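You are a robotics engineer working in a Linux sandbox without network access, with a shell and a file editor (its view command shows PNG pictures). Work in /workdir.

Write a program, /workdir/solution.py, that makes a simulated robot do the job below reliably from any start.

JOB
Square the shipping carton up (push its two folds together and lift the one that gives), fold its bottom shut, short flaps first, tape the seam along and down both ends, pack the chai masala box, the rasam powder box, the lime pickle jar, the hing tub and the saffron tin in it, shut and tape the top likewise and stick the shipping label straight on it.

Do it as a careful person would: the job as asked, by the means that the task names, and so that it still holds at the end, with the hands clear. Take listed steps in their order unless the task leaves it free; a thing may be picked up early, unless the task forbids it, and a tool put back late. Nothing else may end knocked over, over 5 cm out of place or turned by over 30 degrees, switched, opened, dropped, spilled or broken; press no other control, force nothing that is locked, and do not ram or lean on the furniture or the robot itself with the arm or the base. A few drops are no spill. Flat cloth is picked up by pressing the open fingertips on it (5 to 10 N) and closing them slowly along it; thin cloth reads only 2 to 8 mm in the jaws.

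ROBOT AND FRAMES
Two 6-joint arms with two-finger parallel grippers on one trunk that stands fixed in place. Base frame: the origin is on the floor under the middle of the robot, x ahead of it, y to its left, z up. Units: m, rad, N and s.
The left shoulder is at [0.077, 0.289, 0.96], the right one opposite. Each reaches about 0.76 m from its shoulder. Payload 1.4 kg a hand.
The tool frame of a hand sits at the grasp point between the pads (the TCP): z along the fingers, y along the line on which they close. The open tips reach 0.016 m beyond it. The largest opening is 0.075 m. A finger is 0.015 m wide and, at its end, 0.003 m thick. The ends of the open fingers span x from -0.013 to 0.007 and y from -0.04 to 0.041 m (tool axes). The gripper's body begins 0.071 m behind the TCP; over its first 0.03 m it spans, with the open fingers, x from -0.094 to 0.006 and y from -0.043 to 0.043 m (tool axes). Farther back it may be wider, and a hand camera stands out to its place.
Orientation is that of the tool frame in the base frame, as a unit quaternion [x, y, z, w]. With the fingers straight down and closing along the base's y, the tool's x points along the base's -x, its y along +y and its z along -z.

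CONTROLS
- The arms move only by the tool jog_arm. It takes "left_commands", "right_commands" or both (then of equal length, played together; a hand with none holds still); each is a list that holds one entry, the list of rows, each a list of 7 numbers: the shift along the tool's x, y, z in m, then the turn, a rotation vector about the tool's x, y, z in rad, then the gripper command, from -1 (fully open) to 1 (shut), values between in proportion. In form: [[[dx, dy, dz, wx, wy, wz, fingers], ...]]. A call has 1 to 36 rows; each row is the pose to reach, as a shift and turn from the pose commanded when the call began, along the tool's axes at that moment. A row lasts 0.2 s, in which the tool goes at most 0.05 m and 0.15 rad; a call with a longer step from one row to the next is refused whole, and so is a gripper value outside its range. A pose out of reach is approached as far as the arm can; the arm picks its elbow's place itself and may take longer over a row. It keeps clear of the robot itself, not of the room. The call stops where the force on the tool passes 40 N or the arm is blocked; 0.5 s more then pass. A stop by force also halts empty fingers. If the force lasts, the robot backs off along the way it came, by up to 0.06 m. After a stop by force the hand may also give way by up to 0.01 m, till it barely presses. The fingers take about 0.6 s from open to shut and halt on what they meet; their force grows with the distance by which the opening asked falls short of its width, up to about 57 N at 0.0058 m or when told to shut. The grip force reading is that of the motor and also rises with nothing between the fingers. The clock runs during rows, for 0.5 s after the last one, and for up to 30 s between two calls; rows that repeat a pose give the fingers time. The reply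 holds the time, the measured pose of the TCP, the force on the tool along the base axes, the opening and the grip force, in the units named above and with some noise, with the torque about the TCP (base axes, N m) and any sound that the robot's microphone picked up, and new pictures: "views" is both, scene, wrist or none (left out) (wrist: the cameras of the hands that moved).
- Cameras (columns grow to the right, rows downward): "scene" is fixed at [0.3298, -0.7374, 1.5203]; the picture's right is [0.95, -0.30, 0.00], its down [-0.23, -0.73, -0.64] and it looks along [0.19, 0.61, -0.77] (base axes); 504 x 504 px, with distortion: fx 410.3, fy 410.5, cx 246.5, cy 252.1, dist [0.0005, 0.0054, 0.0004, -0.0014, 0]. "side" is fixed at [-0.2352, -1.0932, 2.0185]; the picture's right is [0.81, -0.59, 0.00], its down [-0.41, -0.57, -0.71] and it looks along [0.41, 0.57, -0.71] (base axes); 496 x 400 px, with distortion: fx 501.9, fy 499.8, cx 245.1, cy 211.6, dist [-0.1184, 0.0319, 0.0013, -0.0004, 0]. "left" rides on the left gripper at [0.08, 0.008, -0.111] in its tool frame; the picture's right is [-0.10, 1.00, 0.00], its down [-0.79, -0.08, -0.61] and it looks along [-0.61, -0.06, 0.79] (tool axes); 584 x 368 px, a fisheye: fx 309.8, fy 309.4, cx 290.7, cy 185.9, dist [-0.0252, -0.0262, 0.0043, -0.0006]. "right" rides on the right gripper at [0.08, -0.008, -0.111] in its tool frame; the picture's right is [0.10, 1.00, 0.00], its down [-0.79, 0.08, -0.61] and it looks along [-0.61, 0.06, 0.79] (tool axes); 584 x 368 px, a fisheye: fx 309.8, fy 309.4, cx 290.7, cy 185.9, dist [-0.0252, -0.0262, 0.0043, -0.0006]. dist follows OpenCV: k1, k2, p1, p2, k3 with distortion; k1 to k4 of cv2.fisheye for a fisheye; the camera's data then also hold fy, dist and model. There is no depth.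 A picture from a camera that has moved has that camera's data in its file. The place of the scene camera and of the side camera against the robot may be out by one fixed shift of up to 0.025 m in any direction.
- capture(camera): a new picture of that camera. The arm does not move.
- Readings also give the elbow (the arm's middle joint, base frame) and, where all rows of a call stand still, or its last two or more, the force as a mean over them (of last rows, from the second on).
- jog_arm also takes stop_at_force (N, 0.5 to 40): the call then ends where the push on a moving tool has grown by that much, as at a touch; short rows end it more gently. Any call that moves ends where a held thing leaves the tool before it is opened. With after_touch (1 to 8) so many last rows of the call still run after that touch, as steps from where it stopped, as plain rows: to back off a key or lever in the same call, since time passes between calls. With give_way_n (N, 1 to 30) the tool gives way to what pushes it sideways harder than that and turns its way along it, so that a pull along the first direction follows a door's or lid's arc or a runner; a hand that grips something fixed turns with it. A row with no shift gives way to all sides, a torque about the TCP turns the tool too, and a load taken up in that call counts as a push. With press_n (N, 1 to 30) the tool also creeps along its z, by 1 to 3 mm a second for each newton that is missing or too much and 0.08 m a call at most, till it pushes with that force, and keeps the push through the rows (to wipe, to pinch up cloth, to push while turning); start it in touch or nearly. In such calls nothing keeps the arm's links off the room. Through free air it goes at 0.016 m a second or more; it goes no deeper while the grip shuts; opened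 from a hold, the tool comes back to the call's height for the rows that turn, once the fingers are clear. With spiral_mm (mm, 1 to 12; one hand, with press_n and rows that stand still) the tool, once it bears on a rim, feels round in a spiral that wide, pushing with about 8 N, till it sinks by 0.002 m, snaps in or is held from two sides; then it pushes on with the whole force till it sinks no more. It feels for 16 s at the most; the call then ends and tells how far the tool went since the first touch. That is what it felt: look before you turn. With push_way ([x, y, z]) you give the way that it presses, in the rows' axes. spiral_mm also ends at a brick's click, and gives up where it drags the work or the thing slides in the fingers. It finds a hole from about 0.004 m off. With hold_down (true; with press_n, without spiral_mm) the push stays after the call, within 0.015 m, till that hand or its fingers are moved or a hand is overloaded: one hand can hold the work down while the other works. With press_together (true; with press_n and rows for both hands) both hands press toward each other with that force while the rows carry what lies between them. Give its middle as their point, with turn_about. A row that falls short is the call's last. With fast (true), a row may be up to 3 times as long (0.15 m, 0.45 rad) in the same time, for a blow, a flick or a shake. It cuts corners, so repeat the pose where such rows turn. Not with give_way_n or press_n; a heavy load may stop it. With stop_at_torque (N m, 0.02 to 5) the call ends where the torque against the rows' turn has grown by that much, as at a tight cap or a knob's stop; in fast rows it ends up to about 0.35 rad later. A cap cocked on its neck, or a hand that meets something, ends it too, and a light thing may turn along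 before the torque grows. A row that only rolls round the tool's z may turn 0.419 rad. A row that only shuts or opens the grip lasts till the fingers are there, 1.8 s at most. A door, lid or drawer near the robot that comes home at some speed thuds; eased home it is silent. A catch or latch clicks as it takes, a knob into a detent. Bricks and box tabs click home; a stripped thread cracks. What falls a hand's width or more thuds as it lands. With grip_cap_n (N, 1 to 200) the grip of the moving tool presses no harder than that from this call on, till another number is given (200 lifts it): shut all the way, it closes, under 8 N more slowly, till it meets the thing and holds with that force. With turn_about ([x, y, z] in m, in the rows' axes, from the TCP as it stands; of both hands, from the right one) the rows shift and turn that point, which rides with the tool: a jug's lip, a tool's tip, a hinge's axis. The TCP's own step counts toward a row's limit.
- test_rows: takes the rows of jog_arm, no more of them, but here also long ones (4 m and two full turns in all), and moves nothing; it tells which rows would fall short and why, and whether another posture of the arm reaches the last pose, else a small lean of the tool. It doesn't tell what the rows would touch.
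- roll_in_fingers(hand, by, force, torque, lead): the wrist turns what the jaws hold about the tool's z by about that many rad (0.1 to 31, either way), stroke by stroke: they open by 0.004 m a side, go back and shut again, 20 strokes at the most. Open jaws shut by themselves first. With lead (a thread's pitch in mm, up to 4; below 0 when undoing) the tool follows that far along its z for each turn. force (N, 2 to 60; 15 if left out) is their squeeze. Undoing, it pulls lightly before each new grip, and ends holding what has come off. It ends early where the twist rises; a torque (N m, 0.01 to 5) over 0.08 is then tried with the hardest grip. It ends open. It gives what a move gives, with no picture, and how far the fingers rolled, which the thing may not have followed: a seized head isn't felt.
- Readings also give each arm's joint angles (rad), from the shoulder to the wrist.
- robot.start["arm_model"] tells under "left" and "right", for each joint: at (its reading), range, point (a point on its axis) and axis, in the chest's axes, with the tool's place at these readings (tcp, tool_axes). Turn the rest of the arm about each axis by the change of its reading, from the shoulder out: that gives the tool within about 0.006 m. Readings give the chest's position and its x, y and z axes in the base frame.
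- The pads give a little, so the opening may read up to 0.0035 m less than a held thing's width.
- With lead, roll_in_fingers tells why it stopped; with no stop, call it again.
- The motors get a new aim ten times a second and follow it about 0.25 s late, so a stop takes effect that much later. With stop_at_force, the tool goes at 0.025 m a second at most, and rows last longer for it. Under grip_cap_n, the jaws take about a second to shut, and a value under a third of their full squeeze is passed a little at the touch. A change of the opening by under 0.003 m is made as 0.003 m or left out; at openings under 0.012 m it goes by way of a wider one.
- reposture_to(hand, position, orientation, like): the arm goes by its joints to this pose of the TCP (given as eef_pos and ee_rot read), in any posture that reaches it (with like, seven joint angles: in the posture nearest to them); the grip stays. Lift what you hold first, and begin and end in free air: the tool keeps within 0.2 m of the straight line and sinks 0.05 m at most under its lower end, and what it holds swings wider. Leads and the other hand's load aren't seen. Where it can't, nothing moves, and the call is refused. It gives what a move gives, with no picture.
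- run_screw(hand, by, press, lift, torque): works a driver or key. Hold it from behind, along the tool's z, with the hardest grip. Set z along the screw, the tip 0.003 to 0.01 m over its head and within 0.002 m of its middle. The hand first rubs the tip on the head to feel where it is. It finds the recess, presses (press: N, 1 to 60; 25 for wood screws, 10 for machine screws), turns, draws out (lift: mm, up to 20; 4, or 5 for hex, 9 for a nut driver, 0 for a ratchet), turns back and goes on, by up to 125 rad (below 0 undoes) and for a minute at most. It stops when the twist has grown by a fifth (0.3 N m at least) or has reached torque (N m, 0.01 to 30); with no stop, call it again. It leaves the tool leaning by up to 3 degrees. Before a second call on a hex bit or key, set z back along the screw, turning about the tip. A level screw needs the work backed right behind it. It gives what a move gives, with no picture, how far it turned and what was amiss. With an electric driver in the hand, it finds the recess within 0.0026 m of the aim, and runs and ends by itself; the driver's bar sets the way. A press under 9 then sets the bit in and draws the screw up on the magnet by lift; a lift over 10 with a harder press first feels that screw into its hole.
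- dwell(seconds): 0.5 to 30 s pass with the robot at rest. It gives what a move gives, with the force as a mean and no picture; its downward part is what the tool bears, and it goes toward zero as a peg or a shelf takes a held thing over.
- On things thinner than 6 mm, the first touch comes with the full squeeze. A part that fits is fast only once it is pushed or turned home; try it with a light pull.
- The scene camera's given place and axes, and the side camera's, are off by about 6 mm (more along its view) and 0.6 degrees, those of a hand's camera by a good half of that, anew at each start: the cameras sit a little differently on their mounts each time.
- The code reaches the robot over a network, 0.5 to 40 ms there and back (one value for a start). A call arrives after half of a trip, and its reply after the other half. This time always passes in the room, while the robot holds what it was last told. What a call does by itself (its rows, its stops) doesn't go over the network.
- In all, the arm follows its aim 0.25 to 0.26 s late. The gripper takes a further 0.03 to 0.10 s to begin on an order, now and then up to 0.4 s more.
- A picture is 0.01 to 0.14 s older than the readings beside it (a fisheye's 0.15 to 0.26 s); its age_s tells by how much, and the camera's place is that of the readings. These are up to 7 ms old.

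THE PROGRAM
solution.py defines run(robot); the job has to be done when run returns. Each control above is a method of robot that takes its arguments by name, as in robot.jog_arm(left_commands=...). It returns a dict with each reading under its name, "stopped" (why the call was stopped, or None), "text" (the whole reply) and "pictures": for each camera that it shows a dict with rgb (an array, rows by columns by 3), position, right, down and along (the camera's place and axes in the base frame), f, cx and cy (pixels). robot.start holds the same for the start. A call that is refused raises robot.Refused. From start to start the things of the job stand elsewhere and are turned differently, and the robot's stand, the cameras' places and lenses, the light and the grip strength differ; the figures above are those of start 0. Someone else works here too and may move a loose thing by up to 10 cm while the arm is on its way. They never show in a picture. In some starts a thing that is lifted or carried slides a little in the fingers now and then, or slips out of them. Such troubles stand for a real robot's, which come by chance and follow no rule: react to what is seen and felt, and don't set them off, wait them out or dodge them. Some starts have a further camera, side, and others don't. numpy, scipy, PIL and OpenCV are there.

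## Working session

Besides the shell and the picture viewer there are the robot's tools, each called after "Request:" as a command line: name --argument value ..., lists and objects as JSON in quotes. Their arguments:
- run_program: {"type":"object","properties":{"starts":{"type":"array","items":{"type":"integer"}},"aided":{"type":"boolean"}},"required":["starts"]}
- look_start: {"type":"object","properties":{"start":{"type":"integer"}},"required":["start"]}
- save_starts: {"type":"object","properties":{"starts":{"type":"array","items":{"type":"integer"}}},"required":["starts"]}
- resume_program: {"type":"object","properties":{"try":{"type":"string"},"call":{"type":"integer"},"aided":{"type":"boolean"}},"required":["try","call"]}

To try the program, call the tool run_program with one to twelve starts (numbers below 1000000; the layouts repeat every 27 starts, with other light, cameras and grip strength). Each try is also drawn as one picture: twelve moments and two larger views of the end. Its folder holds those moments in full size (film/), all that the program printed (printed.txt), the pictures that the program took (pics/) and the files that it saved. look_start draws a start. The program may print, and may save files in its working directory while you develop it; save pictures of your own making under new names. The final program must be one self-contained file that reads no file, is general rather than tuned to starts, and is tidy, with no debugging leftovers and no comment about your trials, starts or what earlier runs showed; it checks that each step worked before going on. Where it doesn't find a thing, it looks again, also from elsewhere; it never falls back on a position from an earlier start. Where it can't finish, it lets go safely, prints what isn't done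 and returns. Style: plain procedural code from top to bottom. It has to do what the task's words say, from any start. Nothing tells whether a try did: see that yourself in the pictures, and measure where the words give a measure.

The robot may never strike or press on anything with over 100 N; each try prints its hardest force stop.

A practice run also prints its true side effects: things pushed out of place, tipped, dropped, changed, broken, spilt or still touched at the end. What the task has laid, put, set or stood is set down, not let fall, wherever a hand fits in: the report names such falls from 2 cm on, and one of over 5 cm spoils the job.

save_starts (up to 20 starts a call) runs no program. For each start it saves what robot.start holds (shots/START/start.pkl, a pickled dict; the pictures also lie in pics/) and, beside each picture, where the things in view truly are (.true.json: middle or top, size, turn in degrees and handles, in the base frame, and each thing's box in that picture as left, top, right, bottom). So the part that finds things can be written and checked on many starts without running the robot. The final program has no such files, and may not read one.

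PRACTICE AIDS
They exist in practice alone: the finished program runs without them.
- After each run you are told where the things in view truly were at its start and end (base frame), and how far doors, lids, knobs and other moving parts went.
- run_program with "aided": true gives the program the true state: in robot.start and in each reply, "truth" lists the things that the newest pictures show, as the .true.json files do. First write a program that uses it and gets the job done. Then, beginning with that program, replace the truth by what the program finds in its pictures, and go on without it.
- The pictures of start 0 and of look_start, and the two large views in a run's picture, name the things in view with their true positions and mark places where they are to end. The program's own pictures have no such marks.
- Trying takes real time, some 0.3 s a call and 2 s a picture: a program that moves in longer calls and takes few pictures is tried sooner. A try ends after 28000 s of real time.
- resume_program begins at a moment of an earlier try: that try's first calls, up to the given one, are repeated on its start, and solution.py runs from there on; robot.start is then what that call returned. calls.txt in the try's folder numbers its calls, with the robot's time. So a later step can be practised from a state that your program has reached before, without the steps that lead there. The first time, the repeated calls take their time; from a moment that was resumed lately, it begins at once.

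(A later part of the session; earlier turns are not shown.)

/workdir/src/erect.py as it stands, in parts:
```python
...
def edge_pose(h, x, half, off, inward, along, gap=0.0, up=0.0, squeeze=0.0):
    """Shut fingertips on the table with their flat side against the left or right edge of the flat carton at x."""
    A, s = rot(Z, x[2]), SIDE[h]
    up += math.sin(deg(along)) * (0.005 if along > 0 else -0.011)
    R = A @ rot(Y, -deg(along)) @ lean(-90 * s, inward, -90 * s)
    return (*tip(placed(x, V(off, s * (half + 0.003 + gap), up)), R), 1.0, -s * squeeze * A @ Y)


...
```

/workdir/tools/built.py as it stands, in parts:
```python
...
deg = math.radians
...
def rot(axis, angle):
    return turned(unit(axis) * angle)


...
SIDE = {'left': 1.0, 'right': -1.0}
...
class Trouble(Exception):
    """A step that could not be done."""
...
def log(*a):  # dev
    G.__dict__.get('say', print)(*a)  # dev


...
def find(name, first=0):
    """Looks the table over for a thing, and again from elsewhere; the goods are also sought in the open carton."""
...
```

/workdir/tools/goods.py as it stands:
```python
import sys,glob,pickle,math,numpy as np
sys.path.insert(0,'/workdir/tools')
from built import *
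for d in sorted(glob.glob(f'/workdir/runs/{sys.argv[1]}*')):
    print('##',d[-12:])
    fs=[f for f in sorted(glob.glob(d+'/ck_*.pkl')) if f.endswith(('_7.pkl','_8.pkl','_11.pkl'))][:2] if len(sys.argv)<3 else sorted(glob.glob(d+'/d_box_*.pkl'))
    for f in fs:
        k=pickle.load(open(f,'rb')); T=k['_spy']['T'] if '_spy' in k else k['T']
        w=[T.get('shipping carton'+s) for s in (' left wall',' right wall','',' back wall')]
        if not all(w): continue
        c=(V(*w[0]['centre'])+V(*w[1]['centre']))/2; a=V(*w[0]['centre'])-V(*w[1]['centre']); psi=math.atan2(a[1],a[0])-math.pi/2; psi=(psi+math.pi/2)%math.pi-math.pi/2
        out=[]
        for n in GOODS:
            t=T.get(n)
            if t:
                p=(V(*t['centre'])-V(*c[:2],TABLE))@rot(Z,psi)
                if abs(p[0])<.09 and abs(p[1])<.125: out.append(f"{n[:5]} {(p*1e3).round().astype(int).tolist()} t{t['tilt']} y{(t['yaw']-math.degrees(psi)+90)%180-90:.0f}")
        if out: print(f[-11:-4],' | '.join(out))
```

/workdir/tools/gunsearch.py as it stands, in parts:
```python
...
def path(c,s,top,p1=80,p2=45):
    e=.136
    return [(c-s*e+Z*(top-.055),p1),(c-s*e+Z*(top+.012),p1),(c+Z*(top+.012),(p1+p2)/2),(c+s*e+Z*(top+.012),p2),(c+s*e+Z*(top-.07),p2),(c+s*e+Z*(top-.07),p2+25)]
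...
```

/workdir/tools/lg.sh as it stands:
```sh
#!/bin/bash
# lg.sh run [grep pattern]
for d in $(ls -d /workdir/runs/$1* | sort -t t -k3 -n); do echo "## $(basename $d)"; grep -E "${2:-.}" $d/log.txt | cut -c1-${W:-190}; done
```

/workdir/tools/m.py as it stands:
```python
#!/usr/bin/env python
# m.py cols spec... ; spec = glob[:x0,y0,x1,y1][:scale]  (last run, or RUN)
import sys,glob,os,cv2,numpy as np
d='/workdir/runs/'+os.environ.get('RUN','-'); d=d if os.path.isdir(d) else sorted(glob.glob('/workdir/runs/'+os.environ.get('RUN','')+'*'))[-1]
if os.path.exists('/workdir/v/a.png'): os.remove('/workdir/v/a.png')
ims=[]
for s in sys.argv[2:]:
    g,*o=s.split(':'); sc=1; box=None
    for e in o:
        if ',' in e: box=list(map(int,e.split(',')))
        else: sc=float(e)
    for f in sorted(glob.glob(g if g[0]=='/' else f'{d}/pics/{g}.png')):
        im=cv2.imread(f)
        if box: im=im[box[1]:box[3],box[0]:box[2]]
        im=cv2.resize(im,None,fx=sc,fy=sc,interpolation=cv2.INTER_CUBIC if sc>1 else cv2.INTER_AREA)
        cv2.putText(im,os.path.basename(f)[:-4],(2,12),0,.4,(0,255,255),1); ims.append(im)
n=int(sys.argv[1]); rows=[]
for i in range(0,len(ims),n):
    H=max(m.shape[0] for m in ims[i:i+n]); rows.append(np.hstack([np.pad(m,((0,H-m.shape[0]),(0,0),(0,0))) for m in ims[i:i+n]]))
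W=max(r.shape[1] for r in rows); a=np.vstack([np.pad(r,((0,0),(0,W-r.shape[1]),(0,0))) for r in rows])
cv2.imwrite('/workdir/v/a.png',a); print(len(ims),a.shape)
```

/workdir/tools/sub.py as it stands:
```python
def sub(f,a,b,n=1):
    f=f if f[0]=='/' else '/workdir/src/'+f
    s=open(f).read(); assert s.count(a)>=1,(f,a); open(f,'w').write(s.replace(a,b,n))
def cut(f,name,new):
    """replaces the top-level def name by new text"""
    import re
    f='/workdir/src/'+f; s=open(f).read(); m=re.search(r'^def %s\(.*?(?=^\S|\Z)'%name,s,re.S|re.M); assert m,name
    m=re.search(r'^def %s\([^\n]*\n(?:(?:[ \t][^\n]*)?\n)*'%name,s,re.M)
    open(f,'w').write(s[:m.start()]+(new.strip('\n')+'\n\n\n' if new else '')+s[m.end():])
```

```bash
cd /workdir; cp bak/final_128.py solution.py; W=190 tools/lg.sh 131 'TROUBLE|CRASH|stopped|thud|refused|route|laid|gone|leant|eased|label' | grep -v "row 6 (right hand): the held"; python3 tools/goods.py 131 | grep ck_7; python3 tools/m.py 4 '/workdir/runs/131_start*/film/11_*.png:90,150,504,504:1'
```

```text
## 131_start151
[25 51s]    found label [ 0.5544  0.0897 -0.0036] 0.75 0.65
[25 51s]      err label [ 2. -3.] 0 tilt 0
[49 92s]    >> stopped in row 13 (right hand): the force on the tool passed its limit at 44 N (the readings are from after the stop); the command [5.2, -3.8, -0.4] [-4.9, 0.9, 11.0]
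[53 96s]    >> stopped in row 2 (right hand): the force on the tool passed its limit at 42 N (the readings are from after the stop); the commande [4.4, -3.8, 1.2] [0.0, -1.4, 4.5]
[56 98s]    >> stopped in row 4 (right hand): the force on the tool passed its limit at 40 N (the readings are from after the stop); the commande [7.3, -5.9, 1.2] [-0.4, -1.0, 3.7]
[59 101s]    >> stopped in row 4 (right hand): the force on the tool passed its limit at 40 N (the readings are from after the stop); the commande [7.3, -6.1, 2.4] [0.4, -2.7, 3.9]
[62 106s]    >> stopped in row 13 (right hand): the force on the tool passed its limit at 40 N (the readings are from after the stop); the command [4.6, -4.8, 0.7] [-1.7, 0.5, 3.8]
[65 108s]    >> stopped in row 3 (right hand): the force on the tool passed its limit at 40 N (the readings are from after the stop); the commande [3.1, -3.3, -0.2] [1.4, -0.3, -0.9]
[117 219s]    !! eased right 10 [ 0.465 -0.291  1.005]
[220 422s]    laid True         ++++++++++++++++++++++++++++++-    ++++++++++++++++++++++
[299 574s]    gone chai masala box
[480 898s]    laid True        +++++++++++++++++++++++++++++++     ++++++++++++++++++++++
[486 912s] == 9 sticking the label on
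[498 931s]    found label [0.5536 0.09   0.0083] 0.81 0.66
[502 939s]    found label [ 0.5382  0.0911 -0.0137] 0.86 0.71
[505 943s]    pinch label (-30, 70, -90) 0.0003 58.4
[528 984s]    label seen [43. -7.] -2.2 0.9929 0.7685
[528 984s]      label vuz [43. -4. 53.] turn -3 tilt 0
## 131_start159
[25 51s]    found label [0.4898 0.1654 0.061 ] 0.76 0.62
[25 51s]      err label [ 2. -2.] -1 tilt 0
[131 237s]    !! eased right 10 [ 0.464 -0.288  1.005]
[236 440s]    laid True        +++++++++++++++++++++++++++++++-    ++++++++++++++++++++++
[492 916s]    laid True        ++++++++++++++++++++++++++++++++    ++++++++++++++++++++++
[498 929s] == 9 sticking the label on
[510 948s]    found label [0.4891 0.1651 0.0606] 0.81 0.68
[513 954s]    found label [0.5016 0.1579 0.057 ] 0.82 0.69
[516 958s]    pinch label (0, 62, 90) 0.0003 47.9
[541 1003s]    label seen [52.  6.] 3.8 0.9917 0.7584
[541 1003s]      label vuz [49.  4. 53.] turn 2 tilt 0
## 131_start27022
[25 51s]    found label [ 0.6675  0.0914 -0.4047] 0.76 0.71
[25 51s]      err label [ 3. -4.] -1 tilt 0
[35 67s]    >> stopped in row 5 (right hand): the arm was blocked; the commanded pose is now the measured one [-0.7, 0.8, -1.0] [-0.4, -1.0, -1.9]
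[157 274s]    !! eased right 12 [ 0.472 -0.29   1.005]
[260 478s]    laid True ++   +++++++++++++++++++++++++++++++++-  ++++++++++++++++++++++++
[512 926s]    laid True         +++++++++++++++++++++++++++++++    ++++++++++++++++++++++
[519 940s] == 9 sticking the label on
[531 958s]    found label [ 0.6668  0.0913 -0.4105] 0.77 0.69
[536 966s]    found label [ 0.6554  0.1091 -0.3928] 0.79 0.59
[543 980s]    found label [ 0.6667  0.0907 -0.4013] 0.77 0.71
[548 987s]    found label [ 0.657   0.1097 -0.3905] 0.79 0.59
[555 1001s]    found label [ 0.6674  0.0913 -0.4096] 0.76 0.79
[560 1009s]    found label [ 0.6617  0.1017 -0.4027] 0.83 0.67
[565 1015s]    pinch label (0, 78, 90) 0.0002 57
[590 1060s]    label seen [53.  3.] 4.2 0.9768 0.7866
[590 1060s]      label vuz [51. 11. 53.] turn 3 tilt 0
## 131_start54021
[25 51s]    found label [ 0.65    0.1339 -0.0713] 0.79 0.66
[25 51s]      err label [ 3. -5.] -1 tilt 0
[143 254s]    !! eased right 10 [ 0.464 -0.291  1.005]
[247 455s]    laid True        +++++++++++++++++++++++++++++++-    ++++++++++++++++++++++
[496 908s]    laid True        ++++++++++++++++++++++++++++++++    ++++++++++++++++++++++
[503 922s] == 9 sticking the label on
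[515 940s]    found label [ 0.6498  0.1333 -0.0762] 0.79 0.64
[518 948s]    found label [ 0.653   0.1322 -0.0763] 0.84 0.67
[521 952s]    pinch label (0, 78, 90) 0.0003 60.1
[545 996s]    label seen [44.  1.] 3.3 0.9925 0.7833
[545 996s]      label vuz [42.  2. 53.] turn 3 tilt 0
51/ck_7 hing  [-26, -81, 38] t0 y78 | saffr [24, -81, 25] t0 y-82 | lime  [-5, -22, 41] t6 y87 | chai  [28, 75, 45] t0 y84 | rasam [-29, 79, 45] t0 y-86
59/ck_7 hing  [-27, -89, 38] t0 y-36 | saffr [25, -91, 25] t0 y62 | lime  [-5, -29, 41] t7 y88 | chai  [29, 82, 45] t0 y84 | rasam [-29, 78, 45] t0 y-89
22/ck_7 hing  [-31, -85, 38] t0 y73 | saffr [24, -83, 25] t0 y83 | lime  [-2, -25, 41] t6 y-66 | chai  [31, 90, 45] t0 y-85 | rasam [-27, 75, 45] t0 y-88
21/ck_7 hing  [-32, -81, 38] t0 y26 | saffr [27, -83, 25] t0 y80 | lime  [-4, -21, 41] t5 y57 | chai  [29, 83, 45] t0 y84 | rasam [-28, 82, 45] t0 y-87
4 (250, 1656, 3)
```

View /workdir/v/a.png

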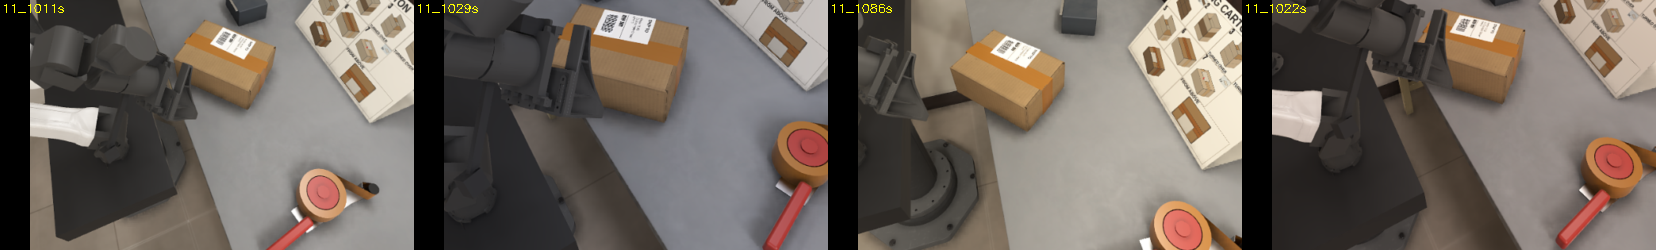

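```bash
cd /workdir; grep -n "" runs/131_start151/log.txt | sed -n '28,62p' | cut -c1-260; echo; grep -n "" runs/131_start27022/log.txt | sed -n '22,42p' | cut -c1-220; ls runs/131_start151/film runs/131_start151/pics | tr '\n' ' ' | cut -c1-1500; sed -n 40,70p runs/131_start151/calls.txt | tr '\n' ';'; cat tools/ld.py
```

```text
28:[25 51s]    places [ 0.47 -0.3 ] [ 0.44 -0.14] [ 0.428 -0.115] [ 0.43   -0.65    0.4363] [ 0.24   0.358 -0.84 ]
29:[25 51s]    gun way 0.025 [ 0.57  0.   -0.82] [0. 1. 0.]
30:[28 60s]    found gun [ 0.439 -0.57   0.18 ] 0.98 0.88
31:[28 60s]      err gun [2. 3.] 0 tilt 0
32:[32 65s]    gripped gun 0.0217 57.9
33:[33 66s]    lifted gun 0.0217
34:[33 66s]    to [ 0.43 -0.65  0.44] 0.025
35:[40 76s]      err gun [-0.  1.] -1 tilt 0
36:[40 76s] == ckpt 1 call 40 02:25:47 cpu 7
37:[40 76s] == 1 squaring the carton up
38:[44 81s]    flat [ 0.386 -0.212] -3 0.98/0.98 err [-4.  0.] 1
39:[44 81s]    drag [ 0.386 -0.212 -0.051] 0.025 0 {'left': [array([12., 10.]), array([12., 20.])], 'right': [array([12., 10.]), array([-10.,  40.])]}
40:[49 92s]    >> stopped in row 13 (right hand): the force on the tool passed its limit at 44 N (the readings are from after the stop); the command [5.2, -3.8, -0.4] [-4.9, 0.9, 11.0]
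41:[52 95s]    short of [ -5. -37.  -0.] [ 55. -38.   0.]
42:[53 96s]    >> stopped in row 2 (right hand): the force on the tool passed its limit at 42 N (the readings are from after the stop); the commande [4.4, -3.8, 1.2] [0.0, -1.4, 4.5]
43:[56 98s]    >> stopped in row 4 (right hand): the force on the tool passed its limit at 40 N (the readings are from after the stop); the commande [7.3, -5.9, 1.2] [-0.4, -1.0, 3.7]
44:[59 101s]    >> stopped in row 4 (right hand): the force on the tool passed its limit at 40 N (the readings are from after the stop); the commande [7.3, -6.1, 2.4] [0.4, -2.7, 3.9]
45:[59 101s]    short of [-13. -23.  -0.] [ 51. -24.   0.]
46:[62 106s]    >> stopped in row 13 (right hand): the force on the tool passed its limit at 40 N (the readings are from after the stop); the command [4.6, -4.8, 0.7] [-1.7, 0.5, 3.8]
47:[65 108s]    >> stopped in row 3 (right hand): the force on the tool passed its limit at 40 N (the readings are from after the stop); the commande [3.1, -3.3, -0.2] [1.4, -0.3, -0.9]
48:[68 111s]    short of [24. 30. -0.] [-25.  31.   0.]
49:[74 118s]    flat [ 0.469 -0.299] -2 0.97/1.00 err [-3. -0.] 1
50:[81 134s]    crack 29 0.397 0 0.042
51:[82 138s]    60 0.356
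52:[83 140s]    94 [-2.  0.  2.] [-2.  1.  8.]
53:[84 142s]    99 [2. 5. 2.] [-5.  2.  5.]
54:[87 149s]    138 [ 2. -3.  5.]
55:[93 158s]    lying [ 0.47 -0.24] [ -5. -12.] 0.99/0.98 err [-3.  2.] | leftW=76 [0.474, -0.225, 0.742] yaw -94 tilt 0
56:[93 158s] == ckpt 2 call 93 02:26:53 cpu 9
57:[93 158s] == 2 standing it up
58:[96 166s]    pinch 0.0029 58
59:[102 181s]    box [ 0.5   -0.175] -2 skew=-21 0.99/0.97 err [-2.  1.] 0 | backB=-7 leftW=70
60:[102 181s] == ckpt 3 call 102 02:27:11 cpu 10
61:[102 181s] == 3 folding its bottom shut
62:[104 188s]    pinch right 0.0026 58.4 [-0. -0. -1.]

22:[25 51s]      err chai masala box [ 2. -2.] -2 tilt 0
23:[25 51s]    found rasam powder box [ 0.3901  0.1062  1.3008 -0.0012] 0.97 0.85
24:[25 51s]      err rasam powder box [ 3. -2.] 1 tilt 0
25:[25 51s]    found label [ 0.6675  0.0914 -0.4047] 0.76 0.71
26:[25 51s]      err label [ 3. -4.] -1 tilt 0
27:[25 51s]    clear 0.01852 0.08151
28:[25 51s]    places [ 0.447 -0.24 ] [ 0.44 -0.14] [ 0.437 -0.115] [ 0.46   -0.61    0.4363] [ 0.332  0.352 -0.846]
29:[25 51s]    gun way 0.025 [ 0.71  0.   -0.71] [0. 1. 0.]
30:[30 60s]    found gun [ 0.625 -0.614 -0.041] 0.95 0.89
31:[30 60s]      err gun [-3.  2.] -1 tilt 0
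32:[34 65s]    gripped gun 0.0218 56.9
33:[35 67s]    >> stopped in row 5 (right hand): the arm was blocked; the commanded pose is now the measured one [-0.7, 0.8, -1.0] [-0.4, -1.0, -1.9]
34:[35 67s]    lifted gun 0.0218
35:[35 67s]    to [ 0.46 -0.61  0.44] 0.025
36:[43 79s]      err gun [-5. -0.] 0 tilt 0
37:[43 79s]    in the way ['lime pickle jar']
38:[49 84s]    found lime pickle jar [ 0.4658  0.0678  0.     -0.0021] 0.98 0.61
39:[49 84s]      err lime pickle jar [ 2. -4.]  tilt 0
40:[54 90s]    gripped lime pickle jar 0.0514 0.052
41:[62 100s]    put lime pickle jar 0.0514 [-0.  0.  2.] 0
42:[64 102s]      err lime pickle jar [ 4. -2.]  tilt 0
runs/131_start151/film: 00_0s.png 01_60s.png 02_169s.png 03_286s.png 04_437s.png 05_514s.png 06_653s.png 07_743s.png 08_831s.png 09_898s.png 10_948s.png 11_1011s.png  runs/131_start151/pics: 000_left.json 000_left.png 000_right.json 000_right.png 000_scene.json 000_scene.png 000_side.json 000_side.png 001_scene.json 001_scene.png 004_left.json 004_left.png 004_right.json 004_right.png 005_left.json 005_left.png 005_right.json 005_right.png 007_left.json 007_left.png 007_right.json 007_right.png 009_left.json 009_left.png 009_right.json 009_right.png 010_left.json 010_left.png 010_right.json 010_right.png 012_left.json 012_left.png 012_right.json 012_right.png 013_left.json 013_left.png 013_right.json 013_right.png 015_left.json 015_left.png 015_right.json 015_right.png 016_left.json 016_left.png 016_right.json 016_right.png 019_scene.json 019_scene.png 020_scene.json 020_scene.png 022_left.json 022_left.png 023_right.json 023_right.png 026_left.json 026_left.png 027_right.json 027_right.png 029_left.json 029_left.png 030_right.json 030_right.png 031_scene.json 031_scene.png 034_right.json 034_right.png 035_scene.json 035_scene.png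 052_left.json 052_left.png 053_right.json 053_right.png 054_scene.json 054_scene.png 087_left.json 087_left.png 088_right.json 088_right.png 089_scene.json 089_scene.png 110_left.json 110_left.png 111_right.json 111_right.png 112_scene.json 112_scene.png 121_left.json 121_left.png 122_right.json 122_right.png 123_scene.json 123_scene.png 130_left.js
40 75.8 s jog_arm;41 80.6 s jog_arm;42 80.6 s capture;43 80.7 s capture;44 80.7 s capture;45 85.0 s jog_arm;46 86.0 s jog_arm;47 87.3 s jog_arm;48 88.9 s jog_arm;49 92.2 s jog_arm;50 92.9 s reposture_to;51 93.6 s reposture_to;52 94.8 s jog_arm;53 95.7 s jog_arm;54 96.4 s reposture_to;55 97.2 s reposture_to;56 98.4 s jog_arm;57 99.1 s reposture_to;58 99.9 s reposture_to;59 101.1 s jog_arm;60 101.8 s reposture_to;61 102.6 s reposture_to;62 105.7 s jog_arm;63 106.5 s reposture_to;64 107.2 s reposture_to;65 108.5 s jog_arm;66 109.3 s reposture_to;67 110.0 s reposture_to;68 110.9 s jog_arm;69 112.7 s jog_arm;70 114.4 s jog_arm;import sys,pickle,glob
sys.path.insert(0,'/workdir/tools')
import built
from built import *
class Quiet:
    def __getattr__(s,n): return lambda *a,**k: None
def load(run,ck):
    d=pickle.load(open(f'/workdir/runs/{run}/ck_{ck}.pkl','rb')); spy=d.pop('_spy'); G.__dict__.update(d); G.spy=Quiet(); return spy
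```

```bash
cd /workdir; cat > /tmp/drags.py <<'E'
import glob,re
for f in sorted(glob.glob('/workdir/runs/1[0-3]*_start*/log.txt')):
    L=open(f).read().split('\n')
    for i,l in enumerate(L):
        if '   drag ' in l:
            j=i+1; ev=[]
            while j<len(L) and ' flat [' not in L[j]:
                if 'stopped' in L[j]: ev.append('STOP'+re.search(r'\((\w)',L[j])[1])
                if 'short of' in L[j]: ev.append(re.sub(r'\s+',' ',L[j].split('short of')[1]).replace('.','').replace(' -0]',']').replace(' 0]',']'))
                j+=1
            s=l.split('drag')[1].replace('array','').replace('.,',',').replace('.]',']').replace("'left':",'L').replace("'right':",'R').replace('([','(').replace('])',')')
            print(f.split('/')[3][:3],f.split('/')[3][9:],re.sub(r'\s+',' ',s),'|',*ev[:4])
E
python3 /tmp/drags.py | cut -c1-200; echo; grep -h -B1 "passed its limit\|blocked" runs/1[0-3]*_start*/log.txt | grep -v "^--" | cut -c1-110 | head -70
```

```text
100 0  [ 0.525 -0.241 0.017] 0.023 0 {L [(12, 20), (12, 10)], R [(12, 10), (12, 30)]} |  [-2 -3] [ 3 -3]
100 1  [ 0.541 -0.262 -0.027] 0.025 -0.05 {L [(12, 30), (12, 10)], R [(12, 10), (12, 10)]} |  [ 1 -1] [ 3 -1]
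100 1  [ 0.531 -0.26 -0.085] 0.025 -0.05 {L [(12, 40), (12, 10)], R [(12, 10), (12, 10)]} |  [ 1 -3] [-11 -3]  [ 1 -0] [-1 -0]
100 12  [ 0.518 -0.078 1.486] 0.025 -0.05 {L [(12, 10), (12, 30)], R [(12, 10), (12, 0)]} |  [-1 -5] [-5 -1]
100 12  [ 0.45 -0.213 0.859] 0.025 0 {L [( 2, -20), (12, 10)], R [(-10, 10), (12, 20)]} |  [24 -0] [ 0 -0]  [ 5 -1] [-1 -0]
100 2  [ 0.527 -0.201 0.089] 0.025 -0.05 {L [(12, 10), (12, 10)], R [(12, 30), (12, 10)]} |  [-4 1] [-1 1]
100 3  [ 0.445 -0.253 -0.153] 0.025 0 {L [(12, 10), (12, 10)], R [(12, 10), ( 2, 40)]} |  [-1 -3] [ 2 -3]
100 5  [ 0.475 -0.187 0.005] 0.025 0 {L [(12, 20), (12, 10)], R [(12, 10), ( 2, 40)]} |  [-0 -6] [-0 -6]  [-1 2] [-0 2]
100 7  [ 0.452 -0.282 -0.016] 0.025 0 {L [(12, 10), (12, 10)], R [(12, 30), (12, 10)]} |  [-3 3] [-7 3]  [-0] [-1 0]
100 9  [ 0.455 -0.279 0.166] 0.025 -0.05 {L [(12, 10), (12, 10)], R [(-10, 10), (12, 10)]} |  [-2 2] [5 2]
101 0  [ 0.526 -0.242 0.012] 0.022 0 {L [(12, 20), (12, 10)], R [(12, 10), (12, 30)]} |  [ 0 -3] [ 2 -3]
101 0  [ 0.432 -0.115 0.139] 0.025 0 {L [(12, 10), (12, 10)], R [(12, 10), (12, 30)]} |  [-5 -4] [ 3 -4]  [-3 -3] [ 1 -3]
101 1  [ 0.539 -0.261 -0.032] 0.025 -0.05 {L [(12, 30), (12, 10)], R [(12, 10), (12, 10)]} |  [ 1 -3] [-1 -3]
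101 1  [ 0.438 -0.304 0.118] 0.025 0 {L [(12, 10), (12, 10)], R [( 2, 20), ( 2, 20)]} |  [ 0 -3] [ 3 -3]
101 19  [ 0.493 -0.211 0.103] 0.023 0 {L [(12, 10), (12, 10)], R [( 2, 20), (12, 30)]} |  [ 1 -1] [ 4 -1]
101 3  [ 0.445 -0.25 -0.15 ] 0.025 0 {L [(12, 20), (12, 10)], R [(12, 10), ( 2, 40)]} |  [-2 -2] [ 2 -2]
103 11  [ 0.436 -0.249 -0.222] 0.025 -0.05 {L [(12, 20), (12, 10)], R [(12, 10), ( 2, 30)]} |  [ -6 -26] [ 21 -26]  [ 1 -6] [ 5 -6]  [3 2] [-3 2]
103 19  [ 0.493 -0.21 0.099] 0.024 0 {L [(12, 10), (12, 10)], R [( 2, 20), (12, 30)]} |  [ 1 -1] [ 4 -1]
103 23  [ 0.512 -0.23 -0.563] 0.012 -0.1 {L [(-10, 40), (12, 10)], R [(12, 0), (12, 10)]} |  [-2 -1] [-1 -1]
103 7  [ 0.44 -0.282 -0.031] 0.025 0 {L [(12, 10), (12, 10)], R [(12, 20), ( 2, 20)]} |  [-5 -0] [ 5 -1]
103 7  [ 0.44 -0.265 -0.069] 0.025 0 {L [(12, 10), (12, 10)], R [(12, 10), ( 2, 20)]} |  [-3 -1] [ 3 -1]
104 39  [ 0.512 -0.076 1.485] 0.025 -0.05 {L [(12, 10), (12, 30)], R [(12, 10), (12, 0)]} |  [ 1 -2] [-1 -0]
104 39  [ 0.439 -0.213 0.853] 0.025 0 {L [( 2, -20), (12, 10)], R [(-10, 10), (12, 20)]} |  [-1 -0] [ 1 -0]
104 43  [ 0.387 -0.214 -0.063] 0.025 0 {L [(12, 10), (12, 20)], R [(12, 10), (-10, 40)]} | STOPr  [ 1 -2] [ 5 -2]
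104 51  [ 0.397 -0.235 -0.005] 0.025 0 {L [(12, 10), (12, 10)], R [(12, 10), (-10, 20)]} |  [1 0] [ 4]
104 64  [ 0.444 -0.267 -0.117] 0.025 0 {L [(-10, 30), (12, 10)], R [(12, 10), ( 2, 20)]} |  [-3 -2] [12 -2]  [ 3 -2] [11 -2]  [ 1 -1] [10 -1]
104 64  [ 0.44 -0.267 -0.159] 0.025 0 {L [(-10, 30), (12, 10)], R [(12, 10), ( 2, 20)]} |  [-3 -2] [ 4 -2]
119 28  [ 0.536 -0.255 -0.027] 0.025 -0.05 {L [(12, 30), (12, 10)], R [(12, 20), (12, 30)]} |  [ 1 -1] [ 3 -1]
119 28  [ 0.537 -0.241 -0.082] 0.025 -0.05 {L [( 2, 40), (12, 10)], R [(12, 10), (12, 30)]} |  [ 1 -3] [ 1 -3]
119 32  [ 0.48 -0.193 0.008] 0.025 0 {L [(12, 20), (12, 10)], R [(12, 10), (12, 10)]} |  [-1] [-3 0]
119 33  [ 0.495 -0.223 0.327] 0.025 -0.1 {L [(12, 10), (12, 10)], R [(-10, 20), (12, 10)]} |  [-1 -0] [ 2 -0]
119 40  [ 0.538 -0.129 1.744] 0.025 -0.05 {L [(12, 10), (12, 30)], R [(12, 10), (12, 0)]} |  [ 3 -1] [0 1]
119 40  [ 0.444 -0.217 0.845] 0.025 0 {L [( 2, -20), (12, 10)], R [(-10, 10), (12, 20)]} |  [-1 1] [-3 1]
120 33  [ 0.493 -0.222 0.337] 0.025 -0.1 {L [(12, 10), (12, 10)], R [(-10, 10), (12, 10)]} |  [-4 1] [9 1]  [-2] [-1 0]
120 33  [ 0.499 -0.201 0.041] 0.025 0 {L [(12, 10), (12, 10)], R [(12, 20), (12, 20)]} |  [-2 -2] [ 1 -2]
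120 36  [ 0.453 -0.286 0.167] 0.025 0 {L [(12, 10), (12, 10)], R [(-10, 20), (12, 10)]} |  [ 1 -0] [ 2 -0]
120 47  [ 0.466 -0.235 0.173] 0.025 -0.05 {L [(12, 10), (12, 10)], R [( 2, 20), (12, 20)]} |  [-0 -1] [ 9 -1]  [ 1 -2] [-1 -2]
120 47  [ 0.472 -0.217 -0.057] 0.025 0 {L [(12, 10), (12, 10)], R [(12, 20), ( 2, 40)]} |  [-4 -7] [16 -7]  [ 1 -3] [15 -3]  [-2 -0] [14 -1]
120 47  [ 0.472 -0.2 -0.072] 0.025 0 {L [(12, 20), (12, 10)], R [(12, 10), ( 2, 40)]} |  [ -0 -12] [ 24 -12]  [ 0 -6] [22 -6]  [-3 -4] [22 -4]
120 47  [ 0.473 -0.18 -0.113] 0.025 0 {L [(12, 40), (12, 10)], R [(12, 10), ( 2, 40)]} |  [-16 -34] [ 23 -35]  [ -4 -28] [ 20 -28] STOPl  [ -2 -32] [ 21 -32]
120 52  [ 0.519 -0.26 0.199] 0.008 0.05 {L [(12, 20), (12, 20)], R [(-10, 20), (-10, 40)]} |  [-1 4] [3 4]
121 29  [ 0.532 -0.202 0.083] 0.025 -0.05 {L [(12, 10), (12, 10)], R [(12, 30), (12, 10)]} |  [-4 -0] [ 1 -0]
121 31  [ 0.492 -0.168 -0.227] 0.025 0 {L [(12, 10), (12, 10)], R [(12, 10), (12, 30)]} |  [-4 -0] [ 6 -0]  [-1 -1] [ 1 -1]
121 31  [ 0.493 -0.158 -0.227] 0.025 0 {L [(12, 10), (12, 10)], R [(12, 10), (12, 30)]} |  [-1 -2] [ 3 -2]
121 35  [ 0.44 -0.202 0.36 ] 0.023 0 {L [(12, 10), (12, 10)], R [(12, 10), (12, 30)]} |  [-1 -3] [ 8 -3]  [-1 -2] [ 6 -2]  [ 3] [5 0]
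121 35  [ 0.428 -0.164 0.32 ] 0.025 0 {L [(12, 10), (12, 10)], R [(12, 10), (12, 30)]} |  [-0 -5] [ 3 -5]  [ 6] [-1 0]  [-2 1] [-1 1]
121 49  [ 0.507 -0.235 -0.428] 0.025 0 {L [(12, 40), (12, 10)], R [(12, 10), (12, 30)]} |  [-0 -2] [ 6 -2]  [ 4 2] [-1 2]
124 125  [ 0.478 -0.242 0.41 ] 0.011 0.05 {L [(12, 10), (12, 10)], R [(-10, 20), ( 2, 40)]} |  [-1 -0] [-4 0]
124 126  [ 0.524 -0.24 0.012] 0.024 0 {L [(12, 20), (12, 10)], R [(12, 10), (12, 30)]} |  [-1 -3] [ 3 -3]
124 129  [ 0.485 -0.212 -0.004] 0.025 0 {L [(12, 10), (12, 10)], R [(12, 30), (12, 20)]} |  [-2 0] [ 1]
126 125  [ 0.479 -0.243 0.409] 0.025 0 {L [(12, 10), (12, 10)], R [(-10, 10), (12, 10)]} |  [ 2 1] [1 1]
126 126  [ 0.524 -0.239 0.018] 0.024 0 {L [(12, 20), (12, 10)], R [(12, 10), (12, 30)]} |  [-1 -3] [ 3 -3]
126 134  [ 0.54 -0.232 0.234] 0.014 -0.1 {L [(12, 10), (12, 10)], R [(-10, 40), (12, 10)]} |  [-3 1] [-0 1]
126 40  [ 0.537 -0.129 1.737] 0.025 -0.05 {L [(12, 10), (12, 30)], R [(12, 10), (12, 0)]} |  [ 1 -1] [-1 1]
126 40  [ 0.445 -0.217 0.857] 0.025 0 {L [( 2, -20), (12, 10)], R [(-10, 10), (12, 20)]} |  [1 1] [-1 1]
127 142  [ 0.441 -0.286 -0.029] 0.025 0 {L [(12, 10), (12, 10)], R [(12, 20), ( 2, 20)]} |  [-5 -1] [ 8 -1]  [0 2] [ 2 2]
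127 142  [ 0.442 -0.267 -0.074] 0.025 0 {L [(12, 10), (12, 10)], R [(12, 10), ( 2, 20)]} |  [-2 -1] [ 3 -1]
127 145  [ 0.442 -0.268 -0.124] 0.025 0 {L [(-10, 30), (12, 20)], R [(12, 10), ( 2, 40)]} |  [-3 -2] [ 4 -2]
127 146  [ 0.433 -0.254 -0.221] 0.025 -0.05 {L [(12, 20), (12, 10)], R [(12, 10), ( 2, 30)]} |  [-4 -3] [ 4 -3]
127 147  [ 0.512 -0.076 1.479] 0.025 -0.05 {L [(12, 10), (12, 30)], R [(12, 10), (12, 0)]} |  [ 0 -3] [-2 -1]
127 147  [ 0.444 -0.214 0.862] 0.025 0 {L [( 2, -30), (12, 10)], R [(-10, 10), (12, 20)]} |  [-1 0] [-1]
131 151  [ 0.386 -0.212 -0.051] 0.025 0 {L [(12, 10), (12, 20)], R [(12, 10), (-10, 40)]} | STOPr  [ -5 -37] [ 55 -38] STOPr STOPr
131 159  [ 0.396 -0.232 -0.004] 0.025 0 {L [(12, 10), (12, 10)], R [(12, 10), (-10, 20)]} |  [1 0] [ 9]  [2 1] [-4 1]
131 27022  [ 0.503 -0.239 -0.429] 0.025 0 {L [(12, 40), (12, 10)], R [(12, 10), (12, 10)]} |  [ 1] [6 0]  [ 0 1] [-0 1]
131 27022  [ 0.511 -0.219 -0.387] 0.023 0 {L [( 2, 40), (12, 10)], R [(12, 10), (12, 10)]} |  [ 2 -4] [ 3 -4]
131 54021  [ 0.482 -0.217 0.01 ] 0.025 0 {L [(12, 10), (12, 10)], R [(12, 30), (12, 20)]} |  [-8 -0] [ 8 -0]  [0 1] [ 1 1]
131 54021  [ 0.482 -0.201 -0.074] 0.025 0 {L [(12, 10), (12, 10)], R [(12, 10), (12, 20)]} |  [ 1 -3] [ 3 -3]

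[330 597s]    gripped saffron tin 0.0449 0.046
[335 609s]    >> stopped in row 3 (left hand): the arm was blocked; the commanded pose is now the measured one
[336 614s]    >> stopped in row 17 (left hand): the arm was blocked; the commanded pose is now the measured on
[307 516s]    >> heard: snap, rip
[308 518s]    >> stopped in row 2 (left hand): the arm was blocked (hand on something outside); the commanded 
[308 518s]      gun leg true-model vuz [ -5.   0. -13.] tilt 90 90 roller [  4. 139. -15.]
[309 520s]    >> stopped in row 5 (left hand): the arm was blocked (hand on something outside); the commanded 
[309 520s]      gun leg trimmed true-model vuz [ -6.   1. -13.] tilt 90 91 roller [ -0. 137.  -9.]
[310 522s]    >> heard: rip | stopped in row 6 (left hand): the arm was blocked (hand on something outside); t
[310 522s]      gun leg true-model vuz [ -5.   0. -13.] tilt 90 91 roller [ -0. 136. -35.]
[311 524s]    >> stopped in row 5 (left hand): the arm was blocked (hand on something outside); the commanded 
[311 524s]      gun leg trimmed true-model vuz [ -6.   0. -13.] tilt 90 90 roller [ -1. 138. -43.]
[312 526s]    >> stopped in row 7 (left hand): the arm was blocked (hand on something outside); the commanded 
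[122 182s]    94 [-1.  0.  3.] [-2. -1. 10.]
[123 184s]    >> stopped in row 8 (right hand): the force on the tool passed its limit at 40 N (the readings a
[203 361s]    !! eased right 10 [ 0.642 -0.536  0.825]
[206 366s]    >> stopped in row 2 (right hand): the arm was blocked (hand on something outside); the commanded
[244 422s]    !! eased right 15 [ 0.664 -0.526  0.82 ]
[248 427s]    >> stopped in row 1 (right hand): the force on the tool passed its limit at 40 N (the readings a
[302 509s]    !! eased right 11 [ 0.691 -0.481  0.815]
[306 516s]    >> stopped in row 1 (right hand): the force on the tool passed its limit at 40 N (the readings a
[90 146s]    94 [-0.  6.  3.] [ 24. -96.  48.]
[91 148s]    >> stopped in row 4 (right hand): the force on the tool passed its limit at 40 N (the readings ar
[130 194s]    crack 29 0.404 0.002 0.037
[132 200s]    >> stopped in row 9 (right hand): the arm was blocked (hand on something outside); the commanded
[567 968s]    found label [0.7086 0.0708 0.6285] 0.83 0.65
[568 972s]    >> the left wrist leant on something, up to 12 N | stopped in row 14 (left hand): the arm was bl
[572 973s]    >> the left wrist leant on something, up to 4 N
[573 975s]    >> the left forearm leant on something, up to 24 N | stopped in row 6 (left hand): the arm was b
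[586 995s]    found label [0.7073 0.0714 0.6349] 0.82 0.65
[587 999s]    >> the left wrist leant on something, up to 13 N | stopped in row 14 (left hand): the arm was bl
[117 179s]    94 [-2. 10.  3.] [ 16. -92.  44.]
[118 181s]    >> stopped in row 5 (right hand): the force on the tool passed its limit at 40 N (the readings a
[90 152s]    found label [0.5632 0.0448 0.3611] 0.89 0.72
[94 157s]    >> stopped in row 1 (left hand): the force on the tool passed its limit at 40 N (the readings are
[69 117s]    found label [0.6242 0.0464 0.368 ] 0.82 0.56
[72 122s]    >> stopped in row 2 (left hand): the force on the tool passed its limit at 40 N (the readings are
[48 81s]    drag [ 0.387 -0.214 -0.063] 0.025 0 {'left': [array([12., 10.]), array([12., 20.])], 'right': [arr
[53 94s]    >> stopped in row 13 (right hand): the force on the tool passed its limit at 40 N (the readings ar
[71 124s]    94 [-3.  1.  2.] [-1.  2. 10.]
[72 126s]    >> stopped in row 9 (right hand): the force on the tool passed its limit at 40 N (the readings ar
[205 373s]    !! eased right 13 [ 0.686 -0.459  0.819]
[209 379s]    >> stopped in row 1 (right hand): the force on the tool passed its limit at 40 N (the readings a
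[265 462s]    !! eased right 12 [ 0.681 -0.458  0.819]
[269 469s]    >> stopped in row 1 (right hand): the force on the tool passed its limit at 40 N (the readings a
[611 1014s]    found label [0.6234 0.0875 0.4836] 0.81 0.53
[614 1019s]    >> stopped in row 1 (left hand): the force on the tool passed its limit at 40 N (the readings a
[157 232s]    short of [ -4. -28.  -0.] [ 20. -28.   0.]
[158 233s]    >> stopped in row 2 (left hand): the arm was blocked (hand on something outside); the commanded 
[37 68s]    gripped gun 0.0218 57.1
[38 70s]    >> stopped in row 5 (right hand): the arm was blocked; the commanded pose is now the measured one 
[111 173s]    94 [-0.  1.  4.] [-2.  0.  0.]
[112 176s]    >> stopped in row 9 (right hand): the force on the tool passed its limit at 40 N (the readings a
[27 53s]    gun way 0.02 [ 0.64 -0.71 -0.3 ] [0.42 0.   0.91]
[28 67s]    >> stopped in row 28 (right hand): the force on the tool passed its limit at 40 N (the readings ar
[346 620s]    >> the left forearm leant on something, up to 12 N
[347 622s]    >> the left forearm leant on something, up to 16 N | stopped in row 2 (left hand): the arm was b
[113 176s]    94 [-2.  0.  3.] [-1.  1.  8.]
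[114 178s]    >> stopped in row 8 (right hand): the force on the tool passed its limit at 40 N (the readings a
[44 81s]    drag [ 0.386 -0.212 -0.051] 0.025 0 {'left': [array([12., 10.]), array([12., 20.])], 'right': [arr
[49 92s]    >> stopped in row 13 (right hand): the force on the tool passed its limit at 44 N (the readings ar
[52 95s]    short of [ -5. -37.  -0.] [ 55. -38.   0.]
[53 96s]    >> stopped in row 2 (right hand): the force on the tool passed its limit at 42 N (the readings are
[56 98s]    >> stopped in row 4 (right hand): the force on the tool passed its limit at 40 N (the readings are
[59 101s]    >> stopped in row 4 (right hand): the force on the tool passed its limit at 40 N (the readings ar
[59 101s]    short of [-13. -23.  -0.] [ 51. -24.   0.]
[62 106s]    >> stopped in row 13 (right hand): the force on the tool passed its limit at 40 N (the readings a
[65 108s]    >> stopped in row 3 (right hand): the force on the tool passed its limit at 40 N (the readings ar
[34 65s]    gripped gun 0.0218 56.9
[35 67s]    >> stopped in row 5 (right hand): the arm was blocked; the commanded pose is now the measured one 
```

```bash
cd /workdir; cat > /tmp/lab.py <<'E'
import glob,re,numpy as np
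for f in sorted(glob.glob('/workdir/runs/1[0-3]*_start*/log.txt')):
    t=open(f).read()
    if '== 9 st' not in t: continue
    t=t.split('== 9 st')[1]
    xs=[np.array(m.split(),float) for m in re.findall(r'found label \[([^\]]*)\]',t)]
    way=re.findall(r'pinch label (\(.*?\))',t); v=re.findall(r'label vuz (.*)',t)
    if len(xs)>1: print(f.split('/')[3],len(xs),((xs[1]-xs[0])[:2]*1e3).round(),way,v)
E
python3 /tmp/lab.py; grep -n "def take_label" -A32 src/pack.py
```

```text
101_start1 2 [-3.  2.] ['(-30, 70, -90)'] ['[42.  7. 53.] turn -1 tilt 0']
101_start19 6 [-14. -18.] ['(-10, 78, 90)', '(-10, 78, 90)'] ['[148.   9. -52.] turn -6 tilt 180']
103_start11 2 [ 3. -1.] ['(-45, 62, -90)'] ['[39.  2. 53.] turn -1 tilt 0']
103_start19 2 [-5.  1.] ['(-30, 62, 90)'] ['[41. -1. 53.] turn -4 tilt 0']
103_start23 2 [-11.   2.] ['(-45, 78, -90)'] ['[41. -1. 53.] turn -2 tilt 0']
103_start7 2 [-6. -2.] ['(-45, 62, -90)'] ['[36. -2. 53.] turn 1 tilt 0']
104_start39 2 [ 8. 13.] ['(0, 78, -90)'] ['[43.  7. 53.] turn -2 tilt 0']
104_start43 2 [-1. -1.] ['(-30, 70, -90)'] ['[42. -3. 53.] turn 1 tilt 0']
104_start51 2 [ 9. -6.] ['(0, 62, 90)'] ['[38.  5. 53.] turn -2 tilt 0']
104_start64 2 [ 7. -1.] ['(-30, 62, -90)'] []
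119_start28 2 [-8. -0.] ['(-15, 70, -90)'] ['[39.  9. 53.] turn -2 tilt 0']
119_start32 2 [5. 4.] ['(0, 78, 90)'] ['[43.  4. 53.] turn 0 tilt 0']
119_start40 2 [ 3. -4.] ['(-15, 78, 90)'] ['[40.  4. 53.] turn -2 tilt 0']
120_start33 2 [-15.  -2.] ['(0, 78, -90)'] []
120_start36 2 [ 2. -1.] ['(-45, 62, -90)'] ['[40. -3. 53.] turn -1 tilt 0']
120_start47 2 [11. -8.] ['(-15, 70, 90)'] ['[41.  2. 53.] turn -2 tilt 0']
120_start52 2 [-4. -1.] ['(-30, 62, -90)'] ['[40. -0. 53.] turn 1 tilt 0']
121_start29 2 [-5.  2.] ['(-45, 78, -90)'] ['[36. -7. 53.] turn 1 tilt 0']
121_start31 2 [-5. -1.] ['(0, 70, 90)'] ['[43. 10. 53.] turn -3 tilt 0']
121_start35 2 [4. 0.] ['(-15, 78, -90)'] ['[46.  2. 53.] turn 0 tilt 0']
121_start49 2 [-5.  4.] ['(0, 78, 90)'] ['[39.  9. 53.] turn -2 tilt 0']
124_start129 2 [12. -7.] ['(0, 78, 90)'] ['[44.  4. 53.] turn 2 tilt 0']
126_start125 2 [ 8. -9.] ['(0, 78, 90)'] ['[38.  3. 53.] turn 0 tilt 0']
126_start126 2 [ 0. -1.] ['(-15, 78, 90)'] ['[38.  2. 53.] turn 0 tilt 0']
126_start134 2 [ 1. -7.] ['(0, 78, 90)'] ['[47.  2. 53.] turn 4 tilt 0']
126_start40 2 [ 3. -2.] ['(0, 78, 90)'] ['[40.  6. 53.] turn 2 tilt 0']
127_start142 2 [-12.  -1.] ['(-45, 62, -90)'] ['[39. -4. 53.] turn 0 tilt 0']
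127_start145 2 [1. 1.] ['(-30, 62, -90)'] ['[45. -8. 53.] turn -1 tilt 0']
127_start146 2 [-12.   1.] ['(-45, 62, -90)'] ['[41. -2. 53.] turn -4 tilt 0']
127_start147 2 [-2.  7.] ['(0, 78, -90)'] ['[47.  3. 53.] turn 1 tilt 0']
131_start151 2 [-15.   1.] ['(-30, 70, -90)'] ['[43. -4. 53.] turn -3 tilt 0']
131_start159 2 [13. -7.] ['(0, 62, 90)'] ['[49.  4. 53.] turn 2 tilt 0']
131_start27022 6 [-11.  18.] ['(0, 78, 90)'] ['[51. 11. 53.] turn 3 tilt 0']
131_start54021 2 [ 3. -1.] ['(0, 78, 90)'] ['[42.  2. 53.] turn 3 tilt 0']
89:def take_label():
90-    """Pinches the label's free end and draws it off the feeder; returns the way it is held."""
91-    for _ in range(4):
92-        x = G.at['label']
93-
94-        def at(way, back, up, grip=1.0):
95-            return tip(placed(x, V(-0.037 - 0.012 * abs(math.sin(deg(way[0]))) - back, 0, 0.075 + up)), lean(math.degrees(x[2]) + way[0], *way[1:]), grip)
96-
97-        def ease(way):
98-            poses = [at(way, 0, 0), at(way, 0.05, 0), at(way, 0.09, 0.09), laying_pose(way, 0.02, 0.085, 76), laying_pose(way, 0.14, 0.04)]
99-            clear = min(0.012, merit('left', poses, ('feeder', 'label'), (), 0.036))
100-            return clear - 1.2e-4 * abs(way[0]) - 4e-4 * abs(way[1] - 78)
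101-        way = max(itertools.product((0, -15, -30, -45), (78, 70, 62), (90, -90)), key=ease)
102-        travel({'left': at(way, 0.05, 0.004)}, grip=0.0)
103-        settle('left')
104-        seen = find_label([snap(n) for n in ('left', *G.watchers)], (x[0] - 0.02, x[0] + 0.02, x[1] - 0.02, x[1] + 0.02))
105-        if seen is not None and np.linalg.norm((seen - x)[:2]) < 0.02:
106-            go({'left': [at(way, 0, 0, 0.0)]}, step=0.008)
107-            settle('left')
108-            fingers('left', 0.5)
109-            fingers('left', 1.0)
110-            log('   pinch label', way, G.r['left_width'], G.r['left_grasp_force'])  # dev
111-            if pinched('left'):
112-                go({'left': [at(way, 0.02, 0.012)]}, step=0.005)
113-                go({'left': [at(way, 0.06, 0.04), at(way, 0.09, 0.09)]}, step=0.01)
114-                del G.blocks['label']
115-                return way
116-            go({'left': [at(way, 0, 0, 0.0), at(way, 0.05, 0.004, 0.0)]}, step=0.012)
117-        find('label')
118-    raise Trouble('the label could not be taken')
119-
120-
121-def check_label():
```

```bash
cd /workdir; cat > /tmp/e.py <<'E'
import sys; sys.path.insert(0,'/workdir/tools')
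from sub import *
sub('erect.py','''    """Shut fingertips on the table with their flat side against the left or right edge of the flat carton at x."""
    A, s = rot(Z, x[2]), SIDE[h]
    up += math.sin(deg(along)) * (0.005 if along > 0 else -0.011)
''','''    """Shut fingertips just over the table with their flat side against the left or right edge of the flat carton at x.

    Fingers that lean along the edge are held higher, so that their corner does not catch; the right edge is thicker."""
    A, s = rot(Z, x[2]), SIDE[h]
    up += math.sin(deg(along)) * (-0.011 if along < 0 else 0.005 if h == 'left' else 0.01)
''')
sub('pack.py','''    """Pinches the label's free end and draws it off the feeder; returns the way it is held."""
    for _ in range(4):
''','''    """Pinches the label's free end and draws it off the feeder; returns the way it is held.

    Where the close look does not show it at its place, a look from above decides."""
    confirmed = False
    for _ in range(5):
''')
sub('pack.py','''        if seen is not None and np.linalg.norm((seen - x)[:2]) < 0.02:
''','''        if confirmed or (seen is not None and np.linalg.norm((seen - x)[:2]) < 0.02):
''')
sub('pack.py','''        find('label')
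    raise Trouble('the label could not be taken')''','''        confirmed = np.linalg.norm((find('label') - x)[:2]) < 0.008
    raise Trouble('the label could not be taken')''')
E
python3 /tmp/e.py; diff -r src bak/src_127 | grep -v pycache; python3 tools/build.py "last=1,src='131_start151',first=1,watch=(1,)"; grep -h "ckpt 1 \|ckpt 9 " runs/120_start47/log.txt runs/131_start27022/log.txt
```

```text
diff -r src/erect.py bak/src_127/erect.py
10,12c10
<     """Shut fingertips just over the table with their flat side against the left or right edge of the flat carton at x.
< 
<     Fingers that lean along the edge are held higher, so that their corner does not catch; the right edge is thicker."""
---
>     """Shut fingertips on the table with their flat side against the left or right edge of the flat carton at x."""
14c12
<     up += math.sin(deg(along)) * (-0.011 if along < 0 else 0.005 if h == 'left' else 0.01)
---
>     up += math.sin(deg(along)) * (0.005 if along > 0 else -0.011)
diff -r src/pack.py bak/src_127/pack.py
90,94c90,91
<     """Pinches the label's free end and draws it off the feeder; returns the way it is held.
< 
<     Where the close look does not show it at its place, a look from above decides."""
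<     confirmed = False
<     for _ in range(5):
---
>     """Pinches the label's free end and draws it off the feeder; returns the way it is held."""
>     for _ in range(4):
108c105
<         if confirmed or (seen is not None and np.linalg.norm((seen - x)[:2]) < 0.02):
---
>         if seen is not None and np.linalg.norm((seen - x)[:2]) < 0.02:
120c117
<         confirmed = np.linalg.norm((find('label') - x)[:2]) < 0.008
---
>         find('label')
[82 126s] == ckpt 1 call 82 21:14:23 cpu 9
[662 1107s] == ckpt 9 call 662 21:36:29 cpu 38
[64 102s] == ckpt 1 call 64 02:26:04 cpu 7
[519 940s] == ckpt 9 call 519 02:41:35 cpu 27
```

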